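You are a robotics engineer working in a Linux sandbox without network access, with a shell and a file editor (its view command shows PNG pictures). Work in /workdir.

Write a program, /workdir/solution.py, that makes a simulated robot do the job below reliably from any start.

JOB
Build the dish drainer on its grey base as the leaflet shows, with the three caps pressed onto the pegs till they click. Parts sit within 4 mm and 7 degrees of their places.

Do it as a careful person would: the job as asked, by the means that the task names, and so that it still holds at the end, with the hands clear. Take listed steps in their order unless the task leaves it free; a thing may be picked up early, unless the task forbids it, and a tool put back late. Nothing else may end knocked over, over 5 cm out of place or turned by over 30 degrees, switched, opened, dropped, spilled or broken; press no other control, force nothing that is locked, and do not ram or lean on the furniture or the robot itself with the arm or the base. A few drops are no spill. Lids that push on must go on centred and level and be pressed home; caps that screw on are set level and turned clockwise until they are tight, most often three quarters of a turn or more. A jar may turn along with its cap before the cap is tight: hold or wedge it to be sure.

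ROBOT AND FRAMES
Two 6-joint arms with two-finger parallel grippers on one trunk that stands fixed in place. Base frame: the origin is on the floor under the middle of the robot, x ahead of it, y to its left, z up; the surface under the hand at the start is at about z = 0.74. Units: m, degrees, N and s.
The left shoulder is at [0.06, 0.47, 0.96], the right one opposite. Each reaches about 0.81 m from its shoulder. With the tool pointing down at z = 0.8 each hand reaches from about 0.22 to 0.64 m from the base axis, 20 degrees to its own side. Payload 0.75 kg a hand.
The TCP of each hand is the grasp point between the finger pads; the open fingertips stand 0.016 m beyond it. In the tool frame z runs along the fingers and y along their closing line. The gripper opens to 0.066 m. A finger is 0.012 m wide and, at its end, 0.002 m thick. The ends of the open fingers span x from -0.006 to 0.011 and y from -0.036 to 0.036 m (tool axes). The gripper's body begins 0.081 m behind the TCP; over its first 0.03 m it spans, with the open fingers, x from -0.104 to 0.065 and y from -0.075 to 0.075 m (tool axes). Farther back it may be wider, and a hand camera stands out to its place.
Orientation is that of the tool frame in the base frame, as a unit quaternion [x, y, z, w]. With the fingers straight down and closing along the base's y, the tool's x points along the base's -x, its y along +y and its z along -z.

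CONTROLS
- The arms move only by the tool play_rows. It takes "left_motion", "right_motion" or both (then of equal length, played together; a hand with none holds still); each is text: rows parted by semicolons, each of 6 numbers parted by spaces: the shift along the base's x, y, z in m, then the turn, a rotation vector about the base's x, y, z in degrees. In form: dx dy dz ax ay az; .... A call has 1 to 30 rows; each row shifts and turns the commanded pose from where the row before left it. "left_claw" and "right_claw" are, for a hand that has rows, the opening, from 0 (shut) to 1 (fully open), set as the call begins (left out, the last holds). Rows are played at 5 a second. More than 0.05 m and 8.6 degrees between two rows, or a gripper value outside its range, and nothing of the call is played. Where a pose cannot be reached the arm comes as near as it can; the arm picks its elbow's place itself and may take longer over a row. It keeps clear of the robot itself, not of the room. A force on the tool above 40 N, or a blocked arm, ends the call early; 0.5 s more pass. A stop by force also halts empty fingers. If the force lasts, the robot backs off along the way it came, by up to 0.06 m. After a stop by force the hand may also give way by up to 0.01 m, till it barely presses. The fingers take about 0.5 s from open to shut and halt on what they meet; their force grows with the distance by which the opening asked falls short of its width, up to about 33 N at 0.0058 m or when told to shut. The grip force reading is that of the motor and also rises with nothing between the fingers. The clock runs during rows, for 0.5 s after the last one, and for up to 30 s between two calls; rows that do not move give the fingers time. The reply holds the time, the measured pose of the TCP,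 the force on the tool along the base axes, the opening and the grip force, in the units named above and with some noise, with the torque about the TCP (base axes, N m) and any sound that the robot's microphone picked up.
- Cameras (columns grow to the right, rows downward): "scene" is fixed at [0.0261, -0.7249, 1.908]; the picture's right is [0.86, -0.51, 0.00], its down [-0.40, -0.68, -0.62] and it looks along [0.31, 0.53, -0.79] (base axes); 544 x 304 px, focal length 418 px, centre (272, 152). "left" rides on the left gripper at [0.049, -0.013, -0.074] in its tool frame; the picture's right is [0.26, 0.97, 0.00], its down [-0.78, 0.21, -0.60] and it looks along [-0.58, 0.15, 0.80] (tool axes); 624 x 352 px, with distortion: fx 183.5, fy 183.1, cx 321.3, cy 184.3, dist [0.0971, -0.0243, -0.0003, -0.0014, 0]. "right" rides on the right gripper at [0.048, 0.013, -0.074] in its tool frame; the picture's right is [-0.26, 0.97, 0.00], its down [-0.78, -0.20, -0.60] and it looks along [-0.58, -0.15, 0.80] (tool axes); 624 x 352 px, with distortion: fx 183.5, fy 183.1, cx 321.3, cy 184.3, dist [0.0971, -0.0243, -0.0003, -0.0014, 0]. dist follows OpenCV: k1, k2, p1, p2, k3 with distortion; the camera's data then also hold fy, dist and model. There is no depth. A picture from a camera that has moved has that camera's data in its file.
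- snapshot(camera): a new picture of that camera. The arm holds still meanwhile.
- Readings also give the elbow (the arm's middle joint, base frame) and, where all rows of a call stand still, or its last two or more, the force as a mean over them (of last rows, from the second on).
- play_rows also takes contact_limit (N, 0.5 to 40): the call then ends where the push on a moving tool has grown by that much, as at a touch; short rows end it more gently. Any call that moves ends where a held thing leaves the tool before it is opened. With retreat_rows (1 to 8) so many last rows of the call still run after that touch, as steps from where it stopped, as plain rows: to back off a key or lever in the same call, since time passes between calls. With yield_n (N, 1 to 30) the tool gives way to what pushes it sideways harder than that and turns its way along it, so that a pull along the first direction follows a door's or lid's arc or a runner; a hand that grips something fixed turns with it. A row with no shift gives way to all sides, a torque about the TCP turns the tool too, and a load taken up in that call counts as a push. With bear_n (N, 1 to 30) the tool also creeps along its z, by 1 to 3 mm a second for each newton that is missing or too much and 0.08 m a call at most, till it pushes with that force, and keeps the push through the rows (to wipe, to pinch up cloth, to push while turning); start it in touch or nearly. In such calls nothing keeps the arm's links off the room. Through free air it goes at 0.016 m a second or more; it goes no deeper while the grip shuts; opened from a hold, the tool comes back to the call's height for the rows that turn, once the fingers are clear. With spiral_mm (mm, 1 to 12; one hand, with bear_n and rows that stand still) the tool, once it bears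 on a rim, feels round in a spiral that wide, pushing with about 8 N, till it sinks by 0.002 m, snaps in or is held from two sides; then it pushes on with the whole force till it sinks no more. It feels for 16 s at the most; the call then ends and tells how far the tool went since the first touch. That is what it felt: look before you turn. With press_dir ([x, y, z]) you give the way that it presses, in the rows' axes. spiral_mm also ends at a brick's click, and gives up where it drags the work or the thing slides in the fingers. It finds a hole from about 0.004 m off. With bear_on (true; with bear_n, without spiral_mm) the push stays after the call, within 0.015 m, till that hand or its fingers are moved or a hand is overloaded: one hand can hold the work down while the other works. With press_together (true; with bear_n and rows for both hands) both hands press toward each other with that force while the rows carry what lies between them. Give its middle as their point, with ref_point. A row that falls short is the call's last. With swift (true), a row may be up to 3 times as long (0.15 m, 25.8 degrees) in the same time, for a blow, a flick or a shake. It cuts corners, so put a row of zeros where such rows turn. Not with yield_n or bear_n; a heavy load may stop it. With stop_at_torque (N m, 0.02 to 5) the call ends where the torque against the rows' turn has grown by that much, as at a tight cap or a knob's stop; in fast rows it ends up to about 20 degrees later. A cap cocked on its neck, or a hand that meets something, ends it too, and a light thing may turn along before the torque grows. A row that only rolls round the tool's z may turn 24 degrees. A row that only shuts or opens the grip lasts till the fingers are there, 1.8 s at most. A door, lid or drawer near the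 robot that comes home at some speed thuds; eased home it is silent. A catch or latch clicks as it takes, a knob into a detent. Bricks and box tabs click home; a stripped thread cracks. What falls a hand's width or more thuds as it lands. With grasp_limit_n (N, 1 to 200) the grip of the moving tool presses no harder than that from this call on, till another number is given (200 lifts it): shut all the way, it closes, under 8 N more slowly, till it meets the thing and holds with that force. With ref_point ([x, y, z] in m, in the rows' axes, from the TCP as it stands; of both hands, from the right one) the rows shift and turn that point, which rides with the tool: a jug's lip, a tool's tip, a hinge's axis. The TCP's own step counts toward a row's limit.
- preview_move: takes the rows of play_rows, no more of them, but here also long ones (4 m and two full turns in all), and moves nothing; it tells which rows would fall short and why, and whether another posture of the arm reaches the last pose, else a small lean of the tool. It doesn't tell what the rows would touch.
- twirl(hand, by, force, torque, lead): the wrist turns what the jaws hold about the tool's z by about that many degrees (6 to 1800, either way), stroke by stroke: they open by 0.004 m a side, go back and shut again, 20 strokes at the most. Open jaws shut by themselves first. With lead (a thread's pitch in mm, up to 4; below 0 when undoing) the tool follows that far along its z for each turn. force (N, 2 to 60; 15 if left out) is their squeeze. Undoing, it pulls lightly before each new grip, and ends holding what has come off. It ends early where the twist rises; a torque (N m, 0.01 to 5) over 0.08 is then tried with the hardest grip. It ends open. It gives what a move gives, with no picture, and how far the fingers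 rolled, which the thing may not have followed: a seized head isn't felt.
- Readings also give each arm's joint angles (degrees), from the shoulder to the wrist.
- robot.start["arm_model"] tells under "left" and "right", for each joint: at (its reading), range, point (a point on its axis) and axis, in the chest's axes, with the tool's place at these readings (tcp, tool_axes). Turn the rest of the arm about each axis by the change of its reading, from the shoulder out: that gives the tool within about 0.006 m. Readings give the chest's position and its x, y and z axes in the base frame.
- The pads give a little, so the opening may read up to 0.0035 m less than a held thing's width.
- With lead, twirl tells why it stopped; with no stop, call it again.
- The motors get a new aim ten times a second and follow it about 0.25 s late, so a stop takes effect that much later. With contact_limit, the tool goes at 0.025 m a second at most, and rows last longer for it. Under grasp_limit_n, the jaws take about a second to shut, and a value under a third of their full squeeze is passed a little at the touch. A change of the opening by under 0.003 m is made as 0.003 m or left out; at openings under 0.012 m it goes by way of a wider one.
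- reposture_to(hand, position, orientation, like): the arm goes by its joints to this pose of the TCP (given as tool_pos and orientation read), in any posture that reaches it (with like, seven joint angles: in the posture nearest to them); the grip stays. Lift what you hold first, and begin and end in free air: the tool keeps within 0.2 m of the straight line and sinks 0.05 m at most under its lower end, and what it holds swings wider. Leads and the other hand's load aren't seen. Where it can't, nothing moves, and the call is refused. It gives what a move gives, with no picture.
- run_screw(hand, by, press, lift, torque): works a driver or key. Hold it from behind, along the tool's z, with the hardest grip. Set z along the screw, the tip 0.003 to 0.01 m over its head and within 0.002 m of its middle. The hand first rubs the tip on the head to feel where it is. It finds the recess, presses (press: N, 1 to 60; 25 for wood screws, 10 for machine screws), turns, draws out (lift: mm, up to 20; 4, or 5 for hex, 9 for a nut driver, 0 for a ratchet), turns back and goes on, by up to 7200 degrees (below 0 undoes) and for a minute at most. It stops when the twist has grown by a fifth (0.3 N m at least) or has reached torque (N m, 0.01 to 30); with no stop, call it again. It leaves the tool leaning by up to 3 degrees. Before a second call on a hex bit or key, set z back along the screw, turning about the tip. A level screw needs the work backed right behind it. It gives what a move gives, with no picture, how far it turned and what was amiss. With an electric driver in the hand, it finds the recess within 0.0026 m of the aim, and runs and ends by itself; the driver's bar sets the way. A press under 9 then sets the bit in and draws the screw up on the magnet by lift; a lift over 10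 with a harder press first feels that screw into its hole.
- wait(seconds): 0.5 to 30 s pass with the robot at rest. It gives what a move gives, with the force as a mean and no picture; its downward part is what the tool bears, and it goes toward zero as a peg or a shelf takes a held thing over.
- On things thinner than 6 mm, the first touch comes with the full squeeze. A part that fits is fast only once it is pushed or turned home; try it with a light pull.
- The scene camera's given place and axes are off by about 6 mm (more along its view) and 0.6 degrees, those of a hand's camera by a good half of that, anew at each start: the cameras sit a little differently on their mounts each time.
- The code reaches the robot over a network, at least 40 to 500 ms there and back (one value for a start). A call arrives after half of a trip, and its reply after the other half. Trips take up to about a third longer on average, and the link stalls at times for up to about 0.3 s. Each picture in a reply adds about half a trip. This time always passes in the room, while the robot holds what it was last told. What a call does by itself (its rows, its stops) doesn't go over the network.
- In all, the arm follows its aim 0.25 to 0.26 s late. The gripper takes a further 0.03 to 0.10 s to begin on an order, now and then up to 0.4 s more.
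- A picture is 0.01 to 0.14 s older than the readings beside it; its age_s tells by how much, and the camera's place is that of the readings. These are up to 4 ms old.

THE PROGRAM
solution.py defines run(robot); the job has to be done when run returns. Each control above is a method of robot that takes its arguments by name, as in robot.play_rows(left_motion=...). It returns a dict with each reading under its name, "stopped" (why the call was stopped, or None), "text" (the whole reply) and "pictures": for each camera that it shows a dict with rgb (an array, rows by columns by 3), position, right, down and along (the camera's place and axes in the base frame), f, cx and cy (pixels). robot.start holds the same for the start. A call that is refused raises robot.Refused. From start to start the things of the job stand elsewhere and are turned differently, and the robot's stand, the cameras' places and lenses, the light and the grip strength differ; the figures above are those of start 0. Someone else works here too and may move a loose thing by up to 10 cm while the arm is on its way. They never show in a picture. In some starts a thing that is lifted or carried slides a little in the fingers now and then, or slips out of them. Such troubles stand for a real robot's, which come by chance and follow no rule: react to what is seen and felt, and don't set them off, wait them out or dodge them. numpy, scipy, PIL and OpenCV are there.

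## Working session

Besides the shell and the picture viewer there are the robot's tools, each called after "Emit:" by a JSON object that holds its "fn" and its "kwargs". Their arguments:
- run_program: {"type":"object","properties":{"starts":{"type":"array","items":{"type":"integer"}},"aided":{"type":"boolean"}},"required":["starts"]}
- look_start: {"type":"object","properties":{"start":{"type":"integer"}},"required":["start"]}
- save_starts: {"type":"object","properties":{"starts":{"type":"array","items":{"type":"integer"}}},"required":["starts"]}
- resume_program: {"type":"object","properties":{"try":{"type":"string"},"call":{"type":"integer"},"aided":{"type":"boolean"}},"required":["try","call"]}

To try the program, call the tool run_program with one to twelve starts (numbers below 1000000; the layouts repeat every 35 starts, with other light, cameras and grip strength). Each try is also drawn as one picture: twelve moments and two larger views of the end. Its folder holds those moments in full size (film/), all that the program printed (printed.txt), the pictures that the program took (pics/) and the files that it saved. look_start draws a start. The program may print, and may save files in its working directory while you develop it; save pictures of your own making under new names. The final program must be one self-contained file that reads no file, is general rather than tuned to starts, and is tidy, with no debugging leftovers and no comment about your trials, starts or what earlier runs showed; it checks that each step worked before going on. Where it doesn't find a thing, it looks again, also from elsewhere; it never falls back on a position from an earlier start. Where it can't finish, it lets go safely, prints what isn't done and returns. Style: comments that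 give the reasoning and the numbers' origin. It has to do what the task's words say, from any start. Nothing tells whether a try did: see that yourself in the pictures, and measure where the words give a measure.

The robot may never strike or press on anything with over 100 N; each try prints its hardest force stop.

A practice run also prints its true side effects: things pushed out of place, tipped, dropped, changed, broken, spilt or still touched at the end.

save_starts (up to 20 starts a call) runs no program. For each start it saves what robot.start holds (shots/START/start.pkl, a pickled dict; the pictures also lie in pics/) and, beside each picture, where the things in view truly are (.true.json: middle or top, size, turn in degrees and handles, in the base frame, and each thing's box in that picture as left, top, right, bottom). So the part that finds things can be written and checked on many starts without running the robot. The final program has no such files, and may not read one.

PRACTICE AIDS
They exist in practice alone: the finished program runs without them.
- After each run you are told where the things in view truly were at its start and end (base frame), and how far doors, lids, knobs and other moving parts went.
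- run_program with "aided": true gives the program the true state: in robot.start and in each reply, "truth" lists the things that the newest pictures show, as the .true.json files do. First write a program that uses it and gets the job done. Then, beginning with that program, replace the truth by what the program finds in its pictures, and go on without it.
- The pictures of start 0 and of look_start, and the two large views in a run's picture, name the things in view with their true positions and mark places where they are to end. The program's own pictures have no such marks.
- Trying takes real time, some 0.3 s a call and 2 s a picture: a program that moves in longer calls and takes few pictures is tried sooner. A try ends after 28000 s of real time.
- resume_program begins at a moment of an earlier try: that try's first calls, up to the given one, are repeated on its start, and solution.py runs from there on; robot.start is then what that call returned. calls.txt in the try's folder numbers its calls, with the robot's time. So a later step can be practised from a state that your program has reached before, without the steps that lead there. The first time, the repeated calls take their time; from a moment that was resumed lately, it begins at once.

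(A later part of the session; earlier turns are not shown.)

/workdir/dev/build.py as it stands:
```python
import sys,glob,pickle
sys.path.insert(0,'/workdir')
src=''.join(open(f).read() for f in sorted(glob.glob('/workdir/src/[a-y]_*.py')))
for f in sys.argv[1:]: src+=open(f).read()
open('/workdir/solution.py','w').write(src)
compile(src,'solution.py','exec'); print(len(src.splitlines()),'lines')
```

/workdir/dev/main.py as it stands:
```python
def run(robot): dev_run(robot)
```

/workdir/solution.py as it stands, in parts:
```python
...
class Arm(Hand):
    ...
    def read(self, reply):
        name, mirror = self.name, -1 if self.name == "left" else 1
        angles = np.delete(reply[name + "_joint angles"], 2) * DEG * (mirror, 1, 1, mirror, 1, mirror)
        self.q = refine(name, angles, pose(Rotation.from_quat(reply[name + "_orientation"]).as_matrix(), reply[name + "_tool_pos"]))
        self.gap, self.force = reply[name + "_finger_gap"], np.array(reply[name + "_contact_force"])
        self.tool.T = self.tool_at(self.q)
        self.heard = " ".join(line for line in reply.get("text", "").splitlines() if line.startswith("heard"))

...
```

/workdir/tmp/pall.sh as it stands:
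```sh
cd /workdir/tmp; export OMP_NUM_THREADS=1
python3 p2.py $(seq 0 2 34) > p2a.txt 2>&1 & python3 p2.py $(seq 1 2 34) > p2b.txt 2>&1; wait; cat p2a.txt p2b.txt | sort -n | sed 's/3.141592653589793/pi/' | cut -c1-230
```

```bash
cd /workdir/tmp; cat p2a.txt p2b.txt | sort -n | sed 's/3.141592653589793/pi/' | cut -c1-200; pgrep -fa p2.py
```

```text
0 102 [-0.129 -0.025 0.] 0 room 0.129 (1) aside cap [0.55 0.54] aside cap [0.55 0.5 ] tow 0 T[0.39 0.07] -89 | br:5L 0L hl:1L 0L pl:2L hp:10R 6R 3R 1R 1R pg:14L 12R 7R cp:4L 3L 14RL cp:2R 16+15s
1 140 [-0.112 -0.075 0.] 0 room 0.057 (5) aside cup [ 0.36 -0.27] tow 1 T[0.43 0.01] 180 | br:8L 1L hl:2L 1L pl:13LL hp:13R 9R 5R 3R 2R pg:3R 1R 1R cp:5R 4R 18R cp:0R 16+3s
2 65 [-0.027 -0.025 0.] 0 room 0.053 (6) tow 1 T[ 0.37 -0.03] -93 | br:8LR 0L hl:2L 3L pl:7L hp:3R 1R 0R 0R 0R pg:7R 3R 2R cp:9R 7R 6R cp:0R 15+3s
3 56 [-0. 0. 0.] 0 room 0.034 (5) T[ 0.36 -0.02] -93 | br:8LR 0L hl:2L 1L pl:6L hp:3R 1R 0R 0R 0R pg:7R 3R 2R cp:9R 6R 7R cp:0R 18+4s
4 81 [-0.088 -0.05 0.] 0 room 0.117 (6) aside cap [0.56 0.57] tow 0 T[ 0.37 -0.01] -92 | br:8LR 1L hl:2L 1L pl:6L hp:3R 1R 0R 0R 0R pg:8R 4R 2R cp:6R 4L 18RR cp:1R 51+11s
5 104 [-0.072 0. 0.] 0 room 0.072 (1) aside cap [ 0.56 -0.54] aside cap [ 0.54 -0.58] tow 0 T[ 0.44 -0.06] -93 | br:12LR 1L hl:6L 2L pl:16LL hp:3R 1R 0R 0R 0R pg:10R 5R 3R cp:10R 7R 10R cp:1R 12+11s
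6 118 [-0.08 -0.05 0.] 0 room 0.080 (1) aside cap [0.58 0.33] aside cap [0.55 0.31] tow 1 T[ 0.44 -0.01] -88 | br:12LR 1L hl:3L 1L pl:12LL hp:9R 5R 3R 2R 2R pg:17R 9R 5R cp:8R 6L 4L cp:2R 9+8s
7 105 [-0.12 -0.05 0.] 0 room 0.120 (3) aside cup [ 0.46 -0.27] tow 1 T[ 0.44 -0.06] -92 | br:13LR 2L hl:7L 4L pl:18LL hp:3R 1R 1R 2R 3R pg:9R 4R 3R cp:10R 8R 5R cp:1R 14+5s
8 82 [-0.066 -0.05 0.] 0 room 0.066 (6) tow 1 T[0.38 0.06] 176 | br:4L 0L hl:1L 1L pl:3L hp:14R 11R 8R 6R 5R pg:3R 2R 2R cp:5R 5R 6R cp:0R 18+3s
9 91 [-0. 0. 0.] 0 room 0.088 (6) T[0.43 0.  ] -90 | br:11LR 1L hl:4L 1L pl:8L hp:6R 3R 1R 0R 0R pg:16R 9R 4R cp:6R 7L 11RL cp:2R 58+5s
10 123 [-0.146 -0.075 0.] 0 room 0.126 (5) aside cap [ 0.6  -0.48] aside cap [ 0.56 -0.48] tow 2 T[ 0.42 -0.03] -89 | br:10LR 1L hl:3L 1L pl:9L hp:4R 2R 2R 3R 4R pg:10R 5R 3R cp:10R 7R 5R cp:1R 46+12s
11 82 [-0.017 -0.05 0.] 0 room 0.017 (6) tow 0 T[0.39 0.02] 177 | br:6L 0L hl:2L 0L pl:5L hp:12R 7R 5R 5R 4R pg:2R 1R 2R cp:7R 7R 12R cp:0R 17+2s
12 55 [-0.014 0. 0.] 0 room 0.056 (5) tow 0 T[ 0.37 -0.06] -87 | br:9LR 1L hl:3L 2L pl:7L hp:1R 0R 0R 0R 0R pg:5R 3R 2R cp:7R 5R 5R cp:0R 17+3s
13 75 [-0.025 -0.025 0.] 0 room 0.098 (6) aside cap [ 0.51 -0.55] tow 0 T[ 0.38 -0.05] -97 | br:9LR 2L hl:3L 2L pl:10L hp:3R 1R 0R 0R 0R pg:7R 4R 2R cp:8R 6R 7R cp:1R 43+9s
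14 102 [-0. 0. 0.] 0 room 0.017 (6) T[0.42 0.06] 166 | br:12LR 0L hl:1L 1L pl:3L hp:16R 13R 13R 11R 10R pg:3R 2R 2R cp:6R 5R 4R cp:0R 22+4s
15 248 [-0.045 -0.025 0.] 0 room 0.045 (1) tow 0 T[0.46 0.11] -86 | br:5L 0L hl:1L 1L pl:3L hp:15RL 15RL 9R 6R 5R pg:16L 17L 20RL 21RL cp:12RL 12RL 78R cp:7R 7+6s
16 71 [-0.048 0. 0.] 0 room 0.097 (8) tow 0 T[ 0.39 -0.02] -92 | br:9LR 1L hl:3L 2L pl:7L hp:3R 1R 0R 0R 0R pg:9R 4R 2R cp:10R 8R 6R cp:0R 36+5s
17 82 [-0.021 -0.025 0.] pi room 0.041 (6) tow 0 T[0.38 0.08] -172 | br:1L 1L hl:1L 1L pl:2L hp:14L 13R 7R 5R 4R pg:5R 3R 2R cp:8R 5R 4R cp:1R 47+5s
18 140 [-0.084 -0.025 0.] pi room 0.046 (6) aside cap [ 0.59 -0.48] tow 0 T[ 0.47 -0.01] 174 | br:19LR 1L hl:5L 2L pl:15LL hp:14R 11R 8R 5R 5R pg:3R 2R 1R cp:6R 4R 3R cp:0R 30+6s
19 116 [-0.126 0. 0.] 0 room 0.126 (3) aside cap [ 0.56 -0.51] aside cap [0.6  0.49] tow 1 T[ 0.44 -0.02] -93 | br:12LR 1L hl:3L 1L pl:11L hp:6R 3R 1R 1R 2R pg:13R 8R 4R cp:7L 13R 6R cp:1R 46+16s
20 93 [-0.024 -0.025 0.] 0 room 0.097 (3) tow 0 T[0.41 0.03] -87 | br:10LR 1L hl:2L 1L pl:6L hp:8R 4R 2R 1R 0R pg:18R 10R 5R cp:8L 7L 5L cp:2R 29+5s
21 74 [-0.118 -0.025 0.] pi room 0.118 (1) aside cap [0.59 0.58] tow 0 T[ 0.39 -0.03] -89 | br:9LR 1L hl:2L 1L pl:5L hp:3R 1R 1R 1R 1R pg:8R 4R 2R cp:5L 10R 5R cp:1R 18+16s
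22 58 [-0.035 0.025 0.] 0 room 0.070 (6) tow 0 T[ 0.38 -0.06] -89 | br:9LR 1L hl:3L 2L pl:7L hp:1R 0R 0R 0R 0R pg:5R 3R 2R cp:8R 6R 5R cp:0R 21+3s
23 206 [-0.13 0.025 0.] 0 room 0.130 (4) aside hoop rail [0.59 0.6 ] aside cap [0.6  0.37] tow 1 T[0.49 0.12] -90 | br:5L 0L hl:1L 1L pl:4L hp:17RL 18RL 15R 9R 9R pg:22RL 21RL 21RL cp:6L 14RL 15RL cp:
24 92 [-0.098 0. 0.] 0 room 0.098 (2) aside cap [ 0.54 -0.58] tow 0 T[ 0.44 -0.06] -88 | br:11LR 2L hl:4L 3L pl:14LL hp:3R 1R 0R 0R 2R pg:9R 5R 3R cp:9R 7R 5R cp:1R 19+9s
25 167 [-0.112 -0.025 0.] 0 room 0.112 (1) aside cap [0.54 0.56] tow 0 T[0.45 0.11] -86 | br:5L 0L hl:1L 0L pl:2L hp:15RL 14RL 8R 6R 6R pg:20RL 20RL 20R cp:4L 14RL 14RL cp:6R 10+9s
26 78 [-0.018 -0.025 0.] pi room 0.018 (2) tow 0 T[0.4  0.04] 176 | br:5L 0L hl:1L 1L pl:3L hp:14R 11R 7R 6R 5R pg:3R 2R 2R cp:5R 4R 5R cp:0R 8+4s
27 91 [-0.074 -0.025 0.] 0 room 0.099 (2) aside cap [0.45 0.67] tow 0 T[0.37 0.12] -88 | br:2L 1L hl:1L 1L pl:1L hp:9L 12RL 6R 3R 1R pg:5L 10L 10R cp:3L 4L 8L cp:4R 18+8s
28 65 [-0.024 -0.025 0.] pi room 0.024 (6) tow 0 T[ 0.39 -0.03] 174 | br:10LR 2L hl:3L 1L pl:15LL hp:5R 3R 2R 1R 1R pg:1R 2R 2R cp:3R 3R 4R cp:0R 19+4s
29 93 [-0.051 -0.025 0.] pi room 0.102 (7) tow 0 T[0.38 0.04] -91 | br:8LR 1L hl:1L 1L pl:4L hp:7R 4R 1R 0R 0R pg:16R 8R 4R cp:14R 10R 8R cp:1R 46+7s
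30 173 [-0.091 -0.025 0.] 0 room 0.091 (2) aside cap [0.56 0.63] aside cap [0.52 0.63] tow 0 T[0.45 0.1 ] -84 | br:6L 0L hl:1L 1L pl:3L hp:16RL 14R 9R 8R 11R pg:20RL 20RL 21R cp:5L 3L 12RL cp:7R 25+11
31 100 [-0.093 -0.025 0.] pi room 0.093 (5) tow 0 T[ 0.44 -0.04] -91 | br:12LR 4L hl:4L 2L pl:13LL hp:4R 2R 1R 1R 1R pg:10R 6R 3R cp:11R 9R 10R cp:1R 24+4s
32 76 [-0.012 -0.025 0.] pi room 0.024 (4) tow 0 T[0.36 0.1 ] 176 | br:2L 2L hl:1L 1L pl:1L hp:3L 6L 11R 10R 9R pg:4R 2R 2R cp:6R 5R 6R cp:0R 13+4s
34 100 [-0.064 -0.075 0.] pi room 0.128 (6) aside cup [ 0.34 -0.23] aside cap [ 0.54 -0.47] tow 0 T[ 0.37 -0.02] -96 | br:8LR 1L hl:1L 23L pl:5L hp:3R 1R 0R 0R 0R pg:8R 4R 2R cp:9R 7R 8R cp:0R 42+5s
```

```bash
cd /workdir; python3 dev/build.py dev/harness.py dev/main.py; python3 -c "import ast;ast.parse(open('solution.py').read())"
```

```text
2758 lines
```

Emit:
{"fn": "run_program", "kwargs": {"starts": [85,91,97,101,103,104,106,87,88,93], "aided": true}}

```text
start 85: the program ran to its end; ended at 1691 s after 1207 calls; force stops 0; side effects: none; picture: runs/037_start85/film.png
truly, at the start (base frame, m): drainer base middle [0.504, 0.138, 0.75], turned -86.0 degrees; notched bearer middle [0.482, 0.494, 0.753], turned -91.0 degrees; notched bearer middle [0.444, 0.636, 0.753], turned 30.0 degrees; hoop rail middle [0.509, 0.346, 0.754], turned 3.0 degrees; hoop rail middle [0.532, 0.398, 0.754], turned -2.0 degrees; peg rail middle [0.513, 0.442, 0.761], turned 1.0 degrees; plate hoop middle [0.588, -0.08, 0.794], turned -88.0 degrees; plate hoop middle [0.59, -0.124, 0.794], turned -88.0 degrees; plate hoop middle [0.592, -0.168, 0.794], turned -88.0 degrees; plate hoop middle [0.594, -0.212, 0.794], turned -88.0 degrees; plate hoop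 middle [0.596, -0.256, 0.794], turned -88.0 degrees; glass peg middle [0.496, -0.106, 0.8], turned -88.0 degrees; glass peg middle [0.499, -0.172, 0.8], turned -88.0 degrees; glass peg middle [0.502, -0.238, 0.8], turned -88.0 degrees; cutlery cup middle [0.551, -0.351, 0.785], turned 133.0 degrees; peg cap middle [0.411, -0.262, 0.749], turned -17.0 degrees
truly, at the end (base frame, m): drainer base middle [0.453, 0.146, 0.75], turned -85.0 degrees; notched bearer middle [0.442, 0.265, 0.759], turned -85.0 degrees; notched bearer middle [0.465, 0.026, 0.759], turned 95.0 degrees; hoop rail middle [0.454, 0.145, 0.771], turned -85.0 degrees; hoop rail middle [0.378, 0.138, 0.771], turned -85.0 degrees; peg rail middle [0.529, 0.152, 0.778], turned -85.0 degrees; plate hoop middle [0.425, 0.046, 0.817], turned -84.0 degrees; plate hoop middle [0.42, 0.096, 0.817], turned -84.0 degrees; plate hoop middle [0.416, 0.142, 0.817], turned -84.0 degrees; plate hoop middle [0.407, 0.237, 0.817], turned -84.0 degrees; plate hoop middle [0.411, 0.19, 0.817], turned -84.0 degrees; glass peg middle [0.531, 0.129, 0.823], turned -95.0 degrees; glass peg middle [0.525, 0.188, 0.823], turned -69.0 degrees; glass peg middle [0.52, 0.248, 0.823], turned 6.0 degrees; cutlery cup middle [0.539, 0.045, 0.829], turned -146.0 degrees; peg cap middle [0.525, 0.188, 0.875], turned -100.0 degrees
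Trouble: the hoop does not go in
The drainer is built.
1207 JUDGE ok br0.8 br1.6 hl1.4 hl1.5 pl0.9 hp1.8 hp1.3 hp1.1 hp1.3 hp0.5 pg0.3 pg0.8 pg0.4 cp1.0 cp0.8 calls 1207 t 1690.9 cpu 203

start 91: the program ran to its end; ended at 1152 s after 752 calls; force stops 0; side effects: none; picture: runs/037_start91/film.png
truly, at the start (base frame, m): drainer base middle [0.508, -0.009, 0.75], turned 91.0 degrees; notched bearer middle [0.486, 0.356, 0.753], turned -86.0 degrees; notched bearer middle [0.415, 0.498, 0.753], turned 163.0 degrees; hoop rail middle [0.463, 0.197, 0.754], turned 0.0 degrees; hoop rail middle [0.456, 0.249, 0.754], turned 4.0 degrees; peg rail middle [0.546, 0.313, 0.761], turned 0.0 degrees; plate hoop middle [0.602, -0.252, 0.794], turned -90.0 degrees; plate hoop middle [0.602, -0.296, 0.794], turned -90.0 degrees; plate hoop middle [0.603, -0.34, 0.794], turned -90.0 degrees; plate hoop middle [0.603, -0.384, 0.794], turned -90.0 degrees; plate hoop middle [0.603, -0.428, 0.794], turned -90.0 degrees; glass peg middle [0.509, -0.274, 0.8], turned -90.0 degrees; glass peg middle [0.51, -0.34, 0.8], turned -90.0 degrees; glass peg middle [0.51, -0.406, 0.8], turned -90.0 degrees; cutlery cup middle [0.381, -0.492, 0.785], turned -131.0 degrees; peg cap middle [0.386, -0.31, 0.749], turned 121.0 degrees
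truly, at the end (base frame, m): drainer base middle [0.392, -0.041, 0.75], turned 90.0 degrees; notched bearer middle [0.393, 0.08, 0.759], turned -90.0 degrees; notched bearer middle [0.393, -0.161, 0.759], turned -90.0 degrees; hoop rail middle [0.393, -0.04, 0.771], turned -90.0 degrees; hoop rail middle [0.317, -0.041, 0.771], turned -90.0 degrees; peg rail middle [0.469, -0.04, 0.778], turned -90.0 degrees; plate hoop middle [0.355, -0.086, 0.817], turned -90.0 degrees; plate hoop middle [0.355, 0.054, 0.817], turned -90.0 degrees; plate hoop middle [0.356, -0.137, 0.817], turned -90.0 degrees; plate hoop middle [0.355, 0.008, 0.817], turned -90.0 degrees; plate hoop middle [0.356, -0.041, 0.817], turned -90.0 degrees; glass peg middle [0.469, 0.056, 0.823], turned 15.0 degrees; glass peg middle [0.469, -0.004, 0.823], turned 14.0 degrees; glass peg middle [0.469, -0.064, 0.823], turned 15.0 degrees; cutlery cup middle [0.469, -0.148, 0.829], turned -28.0 degrees; peg cap middle [0.469, 0.056, 0.875], turned -135.0 degrees
The drainer is built.
752 JUDGE ok br1.4 br1.0 hl1.4 hl1.0 pl1.5 hp3.2 hp1.4 hp2.0 hp1.4 hp2.0 pg1.4 pg1.4 pg1.4 cp1.5 cp1.4 calls 752 t 1151.1 cpu 138

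start 97: the program ran to its end; ended at 789 s after 514 calls; force stops 2, the hardest at 54 N; side effects: none; picture: runs/037_start97/film.png
truly, at the start (base frame, m): drainer base middle [0.444, 0.142, 0.75], turned -88.0 degrees; notched bearer middle [0.37, 0.647, 0.753], turned 75.0 degrees; notched bearer middle [0.429, 0.583, 0.753], turned -91.0 degrees; hoop rail middle [0.425, 0.34, 0.754], turned 0.0 degrees; hoop rail middle [0.425, 0.416, 0.754], turned 0.0 degrees; peg rail middle [0.495, 0.499, 0.761], turned -175.0 degrees; plate hoop middle [0.477, -0.093, 0.794], turned -94.0 degrees; plate hoop middle [0.474, -0.136, 0.794], turned -94.0 degrees; plate hoop middle [0.471, -0.18, 0.794], turned -94.0 degrees; plate hoop middle [0.469, -0.224, 0.794], turned -94.0 degrees; plate hoop middle [0.466, -0.268, 0.794], turned -94.0 degrees; glass peg middle [0.383, -0.109, 0.8], turned -94.0 degrees; glass peg middle [0.379, -0.175, 0.8], turned -94.0 degrees; glass peg middle [0.375, -0.241, 0.8], turned -94.0 degrees; cutlery cup middle [0.351, -0.372, 0.785], turned 88.0 degrees; peg cap middle [0.266, 0.042, 0.749], turned -87.0 degrees
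truly, at the end (base frame, m): drainer base middle [0.369, 0.119, 0.75], turned -88.0 degrees; notched bearer middle [0.375, -0.001, 0.759], turned -88.0 degrees; notched bearer middle [0.365, 0.239, 0.759], turned -88.0 degrees; hoop rail middle [0.37, 0.118, 0.771], turned 92.0 degrees; hoop rail middle [0.425, 0.445, 0.751], turned -3.0 degrees; peg rail middle [0.495, 0.499, 0.761], turned -175.0 degrees; plate hoop middle [0.477, -0.093, 0.794], turned -94.0 degrees; plate hoop middle [0.474, -0.136, 0.794], turned -94.0 degrees; plate hoop middle [0.471, -0.18, 0.794], turned -94.0 degrees; plate hoop middle [0.469, -0.224, 0.794], turned -94.0 degrees; plate hoop middle [0.466, -0.268, 0.794], turned -94.0 degrees; glass peg middle [0.383, -0.109, 0.8], turned -94.0 degrees; glass peg middle [0.379, -0.175, 0.8], turned -94.0 degrees; glass peg middle [0.375, -0.241, 0.8], turned -94.0 degrees; cutlery cup middle [0.351, -0.372, 0.785], turned 88.0 degrees; peg cap middle [0.283, -0.102, 0.749], turned 24.0 degrees
Trouble: stopped in row 1 (left hand): the held thing left the tool; the commanded pose is now the measured one
Trouble: the hoop rail is not between the fingers
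Trouble: the hoop rail is not between the fingers
Trouble: the hoop rail is not where it was
Trouble: the hoop rail is not where it was
Trouble: stopped in row 1 (left hand): the force on the tool passed its limit at 49 N (the readings are from after the stop); the commanded pose is now the measured one
Trouble: the hoop rail is not where it was
Trouble: the hoop rail is not between the fingers
Trouble: the hoop rail is not where it was
Trouble: the hoop rail is not where it was
Trouble: the hoop rail is not between the fingers
Trouble: the hoop rail is not where it was
Trouble: stopped in row 1 (left hand): the force on the tool passed its limit at 54 N (the readings are from after the stop); the commanded pose is now the measured one
Trouble: the hoop rail is not where it was
Trouble: the hoop rail is not where it was
Trouble: the hoop rail is not where it was
Giving up: no way to the seat of a hoop rail. Not in place: hoop rail, peg rail, hoop, hoop, hoop, hoop, hoop, peg, peg, peg, cap, cap, cap, cup.
514 JUDGE BAD br0.2 hl1.4 hl331.4 pl381.1 hp184.5 hp211.9 hp244.7 hp281.1 hp319.1 cp400.4 calls 514 t 788.1 cpu 120

start 101: the program ran to its end; ended at 927 s after 820 calls; force stops 0; side effects: none; picture: runs/037_start101/film.png
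truly, at the start (base frame, m): drainer base middle [0.528, -0.016, 0.75], turned 89.0 degrees; notched bearer middle [0.46, 0.351, 0.753], turned -91.0 degrees; notched bearer middle [0.668, 0.481, 0.753], turned -154.0 degrees; hoop rail middle [0.503, 0.196, 0.754], turned 4.0 degrees; hoop rail middle [0.529, 0.246, 0.754], turned 0.0 degrees; peg rail middle [0.51, 0.309, 0.761], turned 1.0 degrees; plate hoop middle [0.61, -0.247, 0.794], turned -90.0 degrees; plate hoop middle [0.61, -0.291, 0.794], turned -90.0 degrees; plate hoop middle [0.61, -0.335, 0.794], turned -90.0 degrees; plate hoop middle [0.61, -0.379, 0.794], turned -90.0 degrees; plate hoop middle [0.61, -0.423, 0.794], turned -90.0 degrees; glass peg middle [0.517, -0.269, 0.8], turned -90.0 degrees; glass peg middle [0.517, -0.335, 0.8], turned -90.0 degrees; glass peg middle [0.517, -0.401, 0.8], turned -90.0 degrees; cutlery cup middle [0.582, -0.508, 0.785], turned 170.0 degrees; peg cap middle [0.361, -0.344, 0.749], turned 59.0 degrees
truly, at the end (base frame, m): drainer base middle [0.438, -0.045, 0.75], turned 88.0 degrees; notched bearer middle [0.434, -0.165, 0.759], turned 88.0 degrees; notched bearer middle [0.442, 0.075, 0.759], turned -92.0 degrees; hoop rail middle [0.438, -0.045, 0.771], turned -92.0 degrees; hoop rail middle [0.362, -0.042, 0.771], turned -92.0 degrees; peg rail middle [0.514, -0.047, 0.778], turned -92.0 degrees; plate hoop middle [0.399, -0.092, 0.817], turned -92.0 degrees; plate hoop middle [0.397, -0.142, 0.817], turned -92.0 degrees; plate hoop middle [0.402, 0.006, 0.817], turned -92.0 degrees; plate hoop middle [0.4, -0.042, 0.817], turned -92.0 degrees; plate hoop middle [0.403, 0.052, 0.817], turned -92.0 degrees; glass peg middle [0.517, 0.049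, 0.823], turned 28.0 degrees; glass peg middle [0.515, -0.011, 0.823], turned -3.0 degrees; glass peg middle [0.513, -0.072, 0.823], turned 26.0 degrees; cutlery cup middle [0.511, -0.155, 0.829], turned -161.0 degrees; peg cap middle [0.515, -0.012, 0.875], turned 177.0 degrees
The drainer is built.
820 JUDGE ok br0.2 br0.2 hl0.0 hl0.4 pl0.8 hp0.7 hp2.4 hp1.7 hp1.7 hp0.5 pg0.8 pg0.7 pg0.4 cp1.1 cp0.4 calls 820 t 926.8 cpu 121

start 103: the program ran to its end; ended at 1112 s after 979 calls; force stops 0; side effects: none; picture: runs/037_start103/film.png
truly, at the start (base frame, m): drainer base middle [0.597, 0.039, 0.75], turned -92.0 degrees; notched bearer middle [0.616, 0.404, 0.753], turned -84.0 degrees; notched bearer middle [0.473, 0.527, 0.753], turned -49.0 degrees; hoop rail middle [0.582, 0.241, 0.754], turned 1.0 degrees; hoop rail middle [0.656, 0.291, 0.754], turned -1.0 degrees; peg rail middle [0.603, 0.335, 0.761], turned -1.0 degrees; plate hoop middle [0.605, -0.182, 0.794], turned -85.0 degrees; plate hoop middle [0.608, -0.226, 0.794], turned -85.0 degrees; plate hoop middle [0.612, -0.27, 0.794], turned -85.0 degrees; plate hoop middle [0.616, -0.314, 0.794], turned -85.0 degrees; plate hoop middle [0.62, -0.358, 0.794], turned -85.0 degrees; glass peg middle [0.514, -0.212, 0.8], turned -85.0 degrees; glass peg middle [0.519, -0.278, 0.8], turned -85.0 degrees; glass peg middle [0.525, -0.343, 0.8], turned -85.0 degrees; cutlery cup middle [0.741, -0.362, 0.785], turned 19.0 degrees; peg cap middle [0.45, -0.241, 0.749], turned 134.0 degrees
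truly, at the end (base frame, m): drainer base middle [0.444, 0.036, 0.749], turned -92.0 degrees; notched bearer middle [0.44, -0.084, 0.758], turned -92.0 degrees; notched bearer middle [0.448, 0.156, 0.758], turned -92.0 degrees; hoop rail middle [0.444, 0.036, 0.77], turned -92.0 degrees; hoop rail middle [0.368, 0.039, 0.769], turned -92.0 degrees; peg rail middle [0.52, 0.034, 0.778], turned -92.0 degrees; plate hoop middle [0.402, -0.058, 0.816], turned -92.0 degrees; plate hoop middle [0.404, -0.01, 0.816], turned -92.0 degrees; plate hoop middle [0.405, 0.038, 0.816], turned -92.0 degrees; plate hoop middle [0.407, 0.085, 0.816], turned -92.0 degrees; plate hoop middle [0.409, 0.131, 0.816], turned -92.0 degrees; glass peg middle [0.522, 0.13, 0.823], turned 59.0 degrees; glass peg middle [0.52, 0.07, 0.823], turned 24.0 degrees; glass peg middle [0.519, 0.01, 0.823], turned 29.0 degrees; cutlery cup middle [0.515, -0.074, 0.829], turned 74.0 degrees; peg cap middle [0.521, 0.13, 0.875], turned -124.0 degrees
Trouble: the tray is not where it was
The drainer is built.
979 JUDGE ok br0.2 br0.2 hl0.0 hl1.1 pl0.8 hp0.9 hp0.7 hp1.2 hp0.8 hp2.3 pg1.8 pg1.7 pg1.2 cp1.4 cp2.6 calls 979 t 1111.9 cpu 242

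start 104: the program ran to its end; ended at 888 s after 717 calls; force stops 0; side effects: none; picture: runs/037_start104/film.png
truly, at the start (base frame, m): drainer base middle [0.436, 0.053, 0.75], turned 84.0 degrees; notched bearer middle [0.37, 0.405, 0.753], turned -90.0 degrees; notched bearer middle [0.358, 0.515, 0.753], turned -124.0 degrees; hoop rail middle [0.218, 0.097, 0.754], turned 88.0 degrees; hoop rail middle [0.399, 0.278, 0.754], turned 8.0 degrees; peg rail middle [0.411, 0.36, 0.761], turned -180.0 degrees; plate hoop middle [0.517, -0.235, 0.794], turned -96.0 degrees; plate hoop middle [0.513, -0.279, 0.794], turned -96.0 degrees; plate hoop middle [0.508, -0.323, 0.794], turned -96.0 degrees; plate hoop middle [0.503, -0.367, 0.794], turned -96.0 degrees; plate hoop middle [0.499, -0.41, 0.794], turned -96.0 degrees; glass peg middle [0.422, -0.248, 0.8], turned -96.0 degrees; glass peg middle [0.416, -0.313, 0.8], turned -96.0 degrees; glass peg middle [0.409, -0.379, 0.8], turned -96.0 degrees; cutlery cup middle [0.26, -0.187, 0.785], turned 103.0 degrees; peg cap middle [0.346, -0.166, 0.749], turned 175.0 degrees
truly, at the end (base frame, m): drainer base middle [0.377, 0.029, 0.75], turned 85.0 degrees; notched bearer middle [0.387, 0.149, 0.759], turned -95.0 degrees; notched bearer middle [0.367, -0.09, 0.759], turned 85.0 degrees; hoop rail middle [0.301, 0.035, 0.771], turned 85.0 degrees; hoop rail middle [0.377, 0.029, 0.771], turned -95.0 degrees; peg rail middle [0.453, 0.023, 0.778], turned -95.0 degrees; plate hoop middle [0.339, 0.032, 0.817], turned -94.0 degrees; plate hoop middle [0.335, -0.015, 0.817], turned -94.0 degrees; plate hoop middle [0.331, -0.063, 0.817], turned -94.0 degrees; plate hoop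 middle [0.343, 0.08, 0.817], turned -94.0 degrees; plate hoop middle [0.348, 0.128, 0.817], turned -95.0 degrees; glass peg middle [0.461, 0.119, 0.823], turned -170.0 degrees; glass peg middle [0.456, 0.059, 0.823], turned 10.0 degrees; glass peg middle [0.45, 0.0, 0.823], turned -140.0 degrees; cutlery cup middle [0.444, -0.085, 0.829], turned 8.0 degrees; peg cap middle [0.461, 0.119, 0.875], turned 81.0 degrees
The drainer is built.
717 JUDGE ok br0.6 br0.7 hl0.7 hl0.0 pl0.9 hp0.3 hp0.5 hp0.4 hp0.4 hp0.5 pg1.0 pg0.8 pg1.7 cp0.9 cp1.0 calls 717 t 887.3 cpu 146

start 106: the program ran to its end; ended at 1165 s after 961 calls; force stops 0; side effects: none; picture: runs/037_start106/film.png
truly, at the start (base frame, m): drainer base middle [0.542, 0.083, 0.75], turned 180.0 degrees; notched bearer middle [0.555, 0.384, 0.753], turned -79.0 degrees; notched bearer middle [0.596, 0.524, 0.753], turned 44.0 degrees; hoop rail middle [0.503, 0.23, 0.754], turned 2.0 degrees; hoop rail middle [0.564, 0.281, 0.754], turned 2.0 degrees; peg rail middle [0.558, 0.328, 0.761], turned 0.0 degrees; plate hoop middle [0.565, -0.206, 0.794], turned -85.0 degrees; plate hoop middle [0.569, -0.25, 0.794], turned -85.0 degrees; plate hoop middle [0.573, -0.294, 0.794], turned -85.0 degrees; plate hoop middle [0.576, -0.338, 0.794], turned -85.0 degrees; plate hoop middle [0.58, -0.382, 0.794], turned -85.0 degrees; glass peg middle [0.475, -0.236, 0.8], turned -85.0 degrees; glass peg middle [0.48, -0.301, 0.8], turned -85.0 degrees; glass peg middle [0.485, -0.367, 0.8], turned -85.0 degrees; cutlery cup middle [0.418, -0.115, 0.785], turned 141.0 degrees; peg cap middle [0.518, -0.445, 0.749], turned -127.0 degrees
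truly, at the end (base frame, m): drainer base middle [0.449, 0.005, 0.75], turned 179.0 degrees; notched bearer middle [0.329, 0.008, 0.759], turned 179.0 degrees; notched bearer middle [0.569, 0.003, 0.759], turned -1.0 degrees; hoop rail middle [0.451, 0.082, 0.771], turned -1.0 degrees; hoop rail middle [0.449, 0.006, 0.771], turned -1.0 degrees; peg rail middle [0.448, -0.071, 0.778], turned 179.0 degrees; plate hoop middle [0.546, 0.041, 0.817], turned -2.0 degrees; plate hoop middle [0.352, 0.046, 0.817], turned -2.0 degrees; plate hoop middle [0.498, 0.042, 0.817], turned -2.0 degrees; plate hoop middle [0.452, 0.044, 0.817], turned -2.0 degrees; plate hoop middle [0.402, 0.044, 0.817], turned -2.0 degrees; glass peg middle [0.544, -0.073, 0.823], turned -2.0 degrees; glass peg middle [0.424, -0.07, 0.823], turned -91.0 degrees; glass peg middle [0.483, -0.072, 0.823], turned -118.0 degrees; cutlery cup middle [0.34, -0.068, 0.829], turned -130.0 degrees; peg cap middle [0.544, -0.073, 0.875], turned -159.0 degrees
Trouble: the hoop does not go in
The drainer is built.
961 JUDGE ok br0.9 br0.1 hl1.2 hl1.0 pl0.6 hp0.5 hp2.1 hp0.4 hp2.5 hp0.4 pg0.5 pg0.7 pg0.8 cp1.3 cp0.5 calls 961 t 1164.7 cpu 138

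start 87: the program ran to its end; ended at 1253 s after 806 calls; force stops 0; side effects: none; picture: runs/037_start87/film.png
truly, at the start (base frame, m): drainer base middle [0.396, 0.1, 0.75], turned 8.0 degrees; notched bearer middle [0.315, 0.506, 0.753], turned -84.0 degrees; notched bearer middle [0.526, 0.579, 0.753], turned -134.0 degrees; hoop rail middle [0.365, 0.319, 0.754], turned -14.0 degrees; hoop rail middle [0.366, 0.4, 0.754], turned -2.0 degrees; peg rail middle [0.375, 0.45, 0.761], turned 0.0 degrees; plate hoop middle [0.49, -0.114, 0.794], turned -101.0 degrees; plate hoop middle [0.482, -0.157, 0.794], turned -101.0 degrees; plate hoop middle [0.473, -0.2, 0.794], turned -101.0 degrees; plate hoop middle [0.465, -0.244, 0.794], turned -101.0 degrees; plate hoop middle [0.457, -0.287, 0.794], turned -101.0 degrees; glass peg middle [0.395, -0.118, 0.8], turned -101.0 degrees; glass peg middle [0.382, -0.183, 0.8], turned -101.0 degrees; glass peg middle [0.369, -0.247, 0.8], turned -101.0 degrees; cutlery cup middle [0.282, -0.383, 0.785], turned 57.0 degrees; peg cap middle [0.311, -0.196, 0.749], turned -94.0 degrees
truly, at the end (base frame, m): drainer base middle [0.374, 0.074, 0.75], turned 7.0 degrees; notched bearer middle [0.255, 0.06, 0.759], turned -173.0 degrees; notched bearer middle [0.493, 0.089, 0.759], turned -173.0 degrees; hoop rail middle [0.374, 0.075, 0.771], turned 7.0 degrees; hoop rail middle [0.365, 0.15, 0.771], turned 7.0 degrees; peg rail middle [0.383, -0.001, 0.778], turned -173.0 degrees; plate hoop middle [0.273, 0.101, 0.817], turned 6.0 degrees; plate hoop middle [0.322, 0.107, 0.817], turned 6.0 degrees; plate hoop middle [0.463, 0.123, 0.817], turned 6.0 degrees; plate hoop middle [0.417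, 0.118, 0.817], turned 6.0 degrees; plate hoop middle [0.371, 0.113, 0.817], turned 6.0 degrees; glass peg middle [0.479, 0.01, 0.823], turned -23.0 degrees; glass peg middle [0.419, 0.004, 0.823], turned -159.0 degrees; glass peg middle [0.359, -0.004, 0.823], turned 20.0 degrees; cutlery cup middle [0.276, -0.013, 0.829], turned -72.0 degrees; peg cap middle [0.419, 0.004, 0.875], turned 1.0 degrees
The drainer is built.
806 JUDGE ok br0.6 br0.4 hl1.0 hl0.6 pl0.7 hp1.5 hp1.2 hp1.7 hp0.4 hp2.1 pg0.5 pg1.0 pg0.6 cp1.7 cp1.0 calls 806 t 1252.0 cpu 142

start 88: the program ran to its end; ended at 518 s after 392 calls; force stops 0; side effects: none; picture: runs/037_start88/film.png
truly, at the start (base frame, m): drainer base middle [0.55, 0.014, 0.75], turned -6.0 degrees; notched bearer middle [0.459, 0.409, 0.753], turned -84.0 degrees; notched bearer middle [0.549, 0.516, 0.753], turned 100.0 degrees; hoop rail middle [0.505, 0.248, 0.754], turned 2.0 degrees; hoop rail middle [0.525, 0.295, 0.754], turned 0.0 degrees; peg rail middle [0.521, 0.359, 0.761], turned 0.0 degrees; plate hoop middle [0.614, -0.206, 0.794], turned -76.0 degrees; plate hoop middle [0.625, -0.249, 0.794], turned -76.0 degrees; plate hoop middle [0.635, -0.292, 0.794], turned -76.0 degrees; plate hoop middle [0.646, -0.335, 0.794], turned -76.0 degrees; plate hoop middle [0.656, -0.377, 0.794], turned -76.0 degrees; glass peg middle [0.529, -0.25, 0.8], turned -76.0 degrees; glass peg middle [0.545, -0.314, 0.8], turned -76.0 degrees; glass peg middle [0.561, -0.378, 0.8], turned -76.0 degrees; cutlery cup middle [0.487, -0.502, 0.785], turned -61.0 degrees; peg cap middle [0.444, -0.197, 0.749], turned 74.0 degrees
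truly, at the end (base frame, m): drainer base middle [0.479, -0.016, 0.75], turned -7.0 degrees; notched bearer middle [0.361, -0.003, 0.759], turned 173.0 degrees; notched bearer middle [0.599, -0.031, 0.759], turned -7.0 degrees; hoop rail middle [0.48, -0.017, 0.771], turned -7.0 degrees; hoop rail middle [0.489, 0.058, 0.771], turned -7.0 degrees; peg rail middle [0.538, 0.173, 0.751], turned 171.0 degrees; plate hoop middle [0.614, -0.206, 0.794], turned -76.0 degrees; plate hoop middle [0.625, -0.249, 0.794], turned -76.0 degrees; plate hoop middle [0.635, -0.292, 0.794], turned -76.0 degrees; plate hoop middle [0.646, -0.335, 0.794], turned -76.0 degrees; plate hoop middle [0.656, -0.377, 0.794], turned -76.0 degrees; glass peg middle [0.529, -0.25, 0.8], turned -76.0 degrees; glass peg middle [0.545, -0.314, 0.8], turned -76.0 degrees; glass peg middle [0.561, -0.378, 0.8], turned -76.0 degrees; cutlery cup middle [0.487, -0.502, 0.785], turned -61.0 degrees; peg cap middle [0.444, -0.197, 0.749], turned 74.0 degrees
Trouble: out of reach
Trouble: the peg rail is not where it was
Trouble: out of reach
Trouble: out of reach
Trouble: out of reach
Trouble: out of reach
Trouble: out of reach
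Trouble: out of reach
Trouble: out of reach
Trouble: out of reach
Trouble: out of reach
Trouble: out of reach
Trouble: out of reach
Trouble: out of reach
Trouble: out of reach
Trouble: out of reach
Trouble: out of reach
Trouble: out of reach
Trouble: out of reach
Trouble: out of reach
Trouble: out of reach
Trouble: out of reach
Trouble: out of reach
Trouble: out of reach
Trouble: out of reach
Trouble: out of reach
Trouble: out of reach
Trouble: out of reach
Trouble: out of reach
Trouble: out of reach
Giving up: too many troubles. Not in place: peg rail, hoop, hoop, hoop, hoop, hoop, peg, peg, peg, cap, cap, cap, cup.
392 JUDGE BAD br2.0 br1.0 hl1.4 hl1.6 pl274.5 hp220.1 hp264.1 hp308.0 hp352.2 hp395.3 pg153.0 pg213.1 pg275.9 cp443.9 calls 392 t 518.1 cpu 97

start 93: the program ran to its end; ended at 1051 s after 752 calls; force stops 0; side effects: none; picture: runs/037_start93/film.png
truly, at the start (base frame, m): drainer base middle [0.623, 0.098, 0.75], turned -90.0 degrees; notched bearer middle [0.57, 0.505, 0.753], turned -90.0 degrees; notched bearer middle [0.599, 0.553, 0.753], turned 92.0 degrees; hoop rail middle [0.621, 0.33, 0.754], turned 1.0 degrees; hoop rail middle [0.439, 0.142, 0.754], turned -92.0 degrees; peg rail middle [0.576, 0.435, 0.761], turned 10.0 degrees; plate hoop middle [0.642, -0.114, 0.794], turned -90.0 degrees; plate hoop middle [0.642, -0.158, 0.794], turned -90.0 degrees; plate hoop middle [0.642, -0.202, 0.794], turned -90.0 degrees; plate hoop middle [0.642, -0.246, 0.794], turned -90.0 degrees; plate hoop middle [0.642, -0.29, 0.794], turned -90.0 degrees; glass peg middle [0.549, -0.136, 0.8], turned -90.0 degrees; glass peg middle [0.549, -0.202, 0.8], turned -90.0 degrees; glass peg middle [0.549, -0.268, 0.8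], turned -90.0 degrees; cutlery cup middle [0.427, -0.205, 0.785], turned 96.0 degrees; peg cap middle [0.47, -0.094, 0.749], turned -17.0 degrees
truly, at the end (base frame, m): drainer base middle [0.491, 0.127, 0.75], turned -91.0 degrees; notched bearer middle [0.492, 0.246, 0.759], turned -91.0 degrees; notched bearer middle [0.489, 0.007, 0.759], turned 89.0 degrees; hoop rail middle [0.491, 0.127, 0.771], turned -91.0 degrees; hoop rail middle [0.415, 0.127, 0.771], turned -91.0 degrees; peg rail middle [0.567, 0.126, 0.778], turned -91.0 degrees; plate hoop middle [0.452, 0.031, 0.817], turned -90.0 degrees; plate hoop middle [0.453, 0.077, 0.817], turned -90.0 degrees; plate hoop middle [0.453, 0.127, 0.817], turned -91.0 degrees; plate hoop middle [0.455, 0.223, 0.817], turned -90.0 degrees; plate hoop middle [0.454, 0.176, 0.817], turned -90.0 degrees; glass peg middle [0.549, -0.136, 0.8], turned -90.0 degrees; glass peg middle [0.567, 0.102, 0.823], turned 13.0 degrees; glass peg middle [0.548, -0.268, 0.8], turned -90.0 degrees; cutlery cup middle [0.427, -0.205, 0.785], turned 96.0 degrees; peg cap middle [0.47, -0.094, 0.749], turned -17.0 degrees
Giving up: not found: tray. Not in place: peg, peg, cap, cap, cap, cup.
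752 JUDGE BAD br1.5 br0.1 hl0.0 hl1.3 pl0.6 hp1.0 hp2.8 hp0.7 hp0.7 hp0.4 pg239.4 pg0.5 pg370.9 cp265.8 cp252.0 calls 752 t 1050.2 cpu 179
```

```bash
cd /workdir; n=$(grep -n "TROUBLE" runs/037_start88/log.txt | head -1 | cut -d: -f1); sed -n "$((n-22)),$((n+32))p" runs/037_start88/log.txt | sed 's/tray T([^)]*)//' | cut -c1-260; grep -n "tray plan" runs/037_start88/log.txt
```

```text
276 PICK left peg rail [0.521 0.359 0.74] reach 0.475 lean 0 q456 0 51 -14
280    see [0.1 -0.1 -0.2] peg rail [0. 0. -0. -0. 0. 0.] 42/0.98 c0.95 T(0 -0 1 y0.0 t0) 
283    see [0.2 -0.2 0.1] peg rail [0. 0. 0. 0. -0. 0.] 44/0.95 c0.94 T(0 -0 1 y0.0 t0) 
285    see [-0.2 0. 0.1] peg rail [-0. 0. 0. 0. 0. 0.] 47/0.98 c0.94 T(0 -0 1 y0.0 t0) 
286   shut 0.0218 [-0.5 -0.5 -0.3 -0.2 0.1 -0.1]
288    see [0. 0. 0.] peg rail [-0.2 0.1 0.2 0.2 0. 0.2] 45/0.94 c0.94 T(1 -0 0 y-0.1 t0) 
288 PLACE left peg rail [0.529 0.426 0.74] reach 0.471 lean 0 q456 0 51 -95
290    see [0. -0. -0.] peg rail [-0. -0. -0.1 0.1 0. -0.1] 45/0.89 c0.93 T(1 -1 -0 y-0.3 t0) 
292    see [0. -0. -0.] peg rail [0. -0. -0. 0. -0. -0.] 45/0.90 c0.94 T(1 -1 0 y-0.6 t0) 
293   down [0.7 -0.6 0.1] F [0.6 0.2 5.]
297    see [0.3 0.2 0.2] peg rail [-0.2 -0.1 0.1 0.2 -0.1 0.] 42/1.00 c0.94 T(0 -0 1 y0.0 t0) 
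297   END [-0.2 -0.1 0.1 0.2 -0.1 0.]
297 PICK left peg rail [0.529 0.426 0.74] reach 0.502 lean 47 q456 -46 74 133
301    see [0.1 0.1 -0.] peg rail [-0.1 0.1 -0. -0. -0. -0.1] 33/0.58 c0.84 T(0 -0 0 y-0.1 t0) 
303    see [-0.1 -0.1 0.2] peg rail [0.2 -0. 0. 0. 0. 0.] 35/0.37 c0.85 T(0 0 1 y-0.1 t0) 
306    see [-0. -0.1 0.] peg rail [0. -0. 0. -0. -0. 0.] 30/0.26 c0.50 T(0 0 1 y-0.1 t0)  ODD peg rail 30/0.26 c49788/0.50
306    WIDE [31.14 0.49] [1.1 -6.7 -0. -0. 0. 2.6]
309   shut 0.0218 [0.5 -0.4 0.4 -0.1 0.1 -0.1]
311    see [-0. -0. -0.] peg rail [0.5 0.1 -1.4 0. -1.2 -0.1] 22/0.37 c0.36 T(1 1 0 y0.4 t0) 
311    WIDE [18.74 0.84] [-0.3 0.2 -0.1 -0.3 0.1 -0.7]
311 PLACE left peg rail [0.468 -0.093 0.757] reach 0.575 lean 48 q456 54 56 -92
313   !! left hand out of reach, approached as far as the arm can: row 11 (row 11: joint 4, 6 at its end (1 is at the shoulder); short by 0.031 m and 5.0 degrees)
313 TROUBLE out of reach
313 CK trouble t 421.9
314 PLACE left peg rail [0.559 0.276 0.74] reach 0.501 lean 48 q456 -55 65 124
317    see [0. -0. -0.] peg rail [0.1 0.1 -0.4 0.1 -0.5 -0.] 20/0.66 c0.40 T(0 1 -1 y-0.5 t-0) 
319    see [0. -0. -0.] peg rail [-0.2 -0. 0.2 0. 0.1 0.] 19/0.61 c0.67 T(-0 0 -1 y-0.2 t0) 
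320   down [0.5 -0.7 -1.2] F [-9.3 -1.1 3.3]
324    see [-0.4 -0.1 -0.2] peg rail [-0.4 -0.9 0.4 -0.2 0.7 -0.4] 37/0.48 c0.82 T(-1 1 1 y-0.4 t1) 
324   END [-0.4 -0.9 0.4 -0.2 0.7 -0.4]
324 CK peg rail t None
324 route peg rail 23.0
324 PICK left peg rail [0.56 0.276 0.74] reach 0.505 lean 47 q456 -54 65 123
328    see [0.1 -0. -0.2] peg rail [-0.3 0. 0. -0. -0. 0.2] 34/0.57 c0.84 T(-1 0 1 y-0.2 t0) 
331    see [0.1 -0.1 -0.4] peg rail [-0.5 -0. -0. 0. -0. 0.] 39/0.43 c0.86 T(-1 -0 0 y-0.2 t0) 
333    see [-0.1 -0. -0.] peg rail [-0. -0. -0. -0. 0. 0.] 29/0.39 c0.26 T(-1 -0 0 y-0.2 t0)  ODD peg rail 29/0.39 c50116/0.26
333 TROUBLE the peg rail is not where it was
333 CK trouble t None
334 SEARCH close ('peg rail', array([0.56 , 0.275, 0.74]))
343    see [0. -0.4 -0.4] 
343    see [0.1 -0. -0.] 
343    see [-0.3 0.2 0.1] 
343    see [0. 0. -0.1] 
343 CK search t None
343 confirm peg rail [0.56  0.274 0.74]: 93 0.91 colour 0.97
343 holes [[[0.27, -0.09]]]
343   found peg rail [0.56 0.274 0.74] False up 1.00
343 CK peg rail t None
343 route peg rail 23.8
343 PICK left peg rail [0.56 0.274 0.74] reach 0.504 lean 47 q456 -54 64 123
345    see [-0.1 0.1 0.] peg rail [0.1 -0.1 -0. -0. 0. -0.2] 29/0.78 c0.88 T(-1 -1 0 y-0.1 t0) 
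347    see [0.2 -0.2 0.] peg rail [0. 0.1 0. 0. -0. -0.] 36/0.52 c0.86 T(-1 -1 1 y-0.1 t0) 
351    see [-0. 0.2 -0.] peg rail [-0. 0. -0. -0. 0. -0.] 29/0.38 c0.36 T(-1 -1 0 y-0.1 t0) 
353   shut 0.0218 [-0.5 -0.5 -0.4 -0.1 -0.2 -0.2]
355    see [-0. -0. -0.] peg rail [0.1 0.1 -0.2 0. -0.1 -0.2] 24/0.70 c0.77 T(-1 -0 -0 y-0.3 t0) 
90:37 tray plan 131 [-0.077 -0.025 0.] 0 room 0.057
```

```bash
cd /workdir; n=$(grep -n "SEARCH" runs/037_start93/log.txt | head -1 | cut -d: -f1); grep -n "ODD tray" runs/037_start93/log.txt | sed 's/see.*tray T/tray T/' | cut -c1-150 | head -20;  sed -n "$((n-3)),\$p" runs/037_start93/log.txt | grep -v "  see" | cut -c1-160 | head -30
```

```text
381:630    tray T(6 7 -0 y1.1 t0) ODD tray 6/0.20 c4232/0.45
382:632    tray T(6 7 -0 y1.1 t0) ODD tray 6/0.14 c3516/0.33
386:638    tray T(6 7 -0 y1.1 t0) ODD tray 8/0.19 c6200/0.40
388:642    tray T(6 7 -0 y1.1 t0) ODD tray 6/0.07 c2832/0.26
638   home [1.7 -0.1 0.2] 0.2
642   END [-0.2 0.1 -0.1 -0.1 -0.1 -0.]
642 SEARCH close ('tray', array([0.497, 0.134, 0.74]))
651    CARRIER holder 17 of 33 -> 21 [-0.7 0.8 0. -0. -0. -0.3]
651 CK search t None
651 SEARCH wide ('tray', array([0.497, 0.134, 0.74]))
680 CK search t None
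680 confirm tray [0.766 -0.593  0.74]: 319 0.06 colour 0.08
680 confirm tray [0.759 -0.593  0.74]: 271 0.07 colour 0.07
680 confirm tray [0.803 -0.593  0.74]: 309 0.07 colour 0.07
680 confirm tray [0.804 -0.591  0.74]: 273 0.06 colour 0.07
680 SEARCH wide ('tray', array([0.497, 0.134, 0.74]))
714 CK search t None
714 confirm tray [0.76  -0.595  0.74]: 405 0.04 colour 0.07
714 confirm tray [0.765 -0.595  0.74]: 413 0.04 colour 0.07
714 confirm tray [0.676 -0.601  0.74]: 353 0.02 colour 0.07
714 confirm tray [0.677 -0.596  0.74]: 343 0.04 colour 0.07
714 SEARCH wide ('tray', array([0.497, 0.134, 0.74]))
748 CK search t None
748 confirm tray [0.66  -0.594  0.74]: 244 0.07 colour 0.06
748 confirm tray [0.66  -0.593  0.74]: 215 0.03 colour 0.08
748 confirm tray [0.497 0.178 0.74]: 630 0.35 colour 0.57
748 confirm tray [0.5   0.135 0.74]: 554 0.47 colour 0.49
748 GIVEUP not found: tray
752 JUDGE BAD br1.5 br0.1 hl0.0 hl1.3 pl0.6 hp1.0 hp2.8 hp0.7 hp0.7 hp0.4 pg239.4 pg0.5 pg370.9 cp265.8 cp252.0 calls 752 t 1050.2 cpu 179
```

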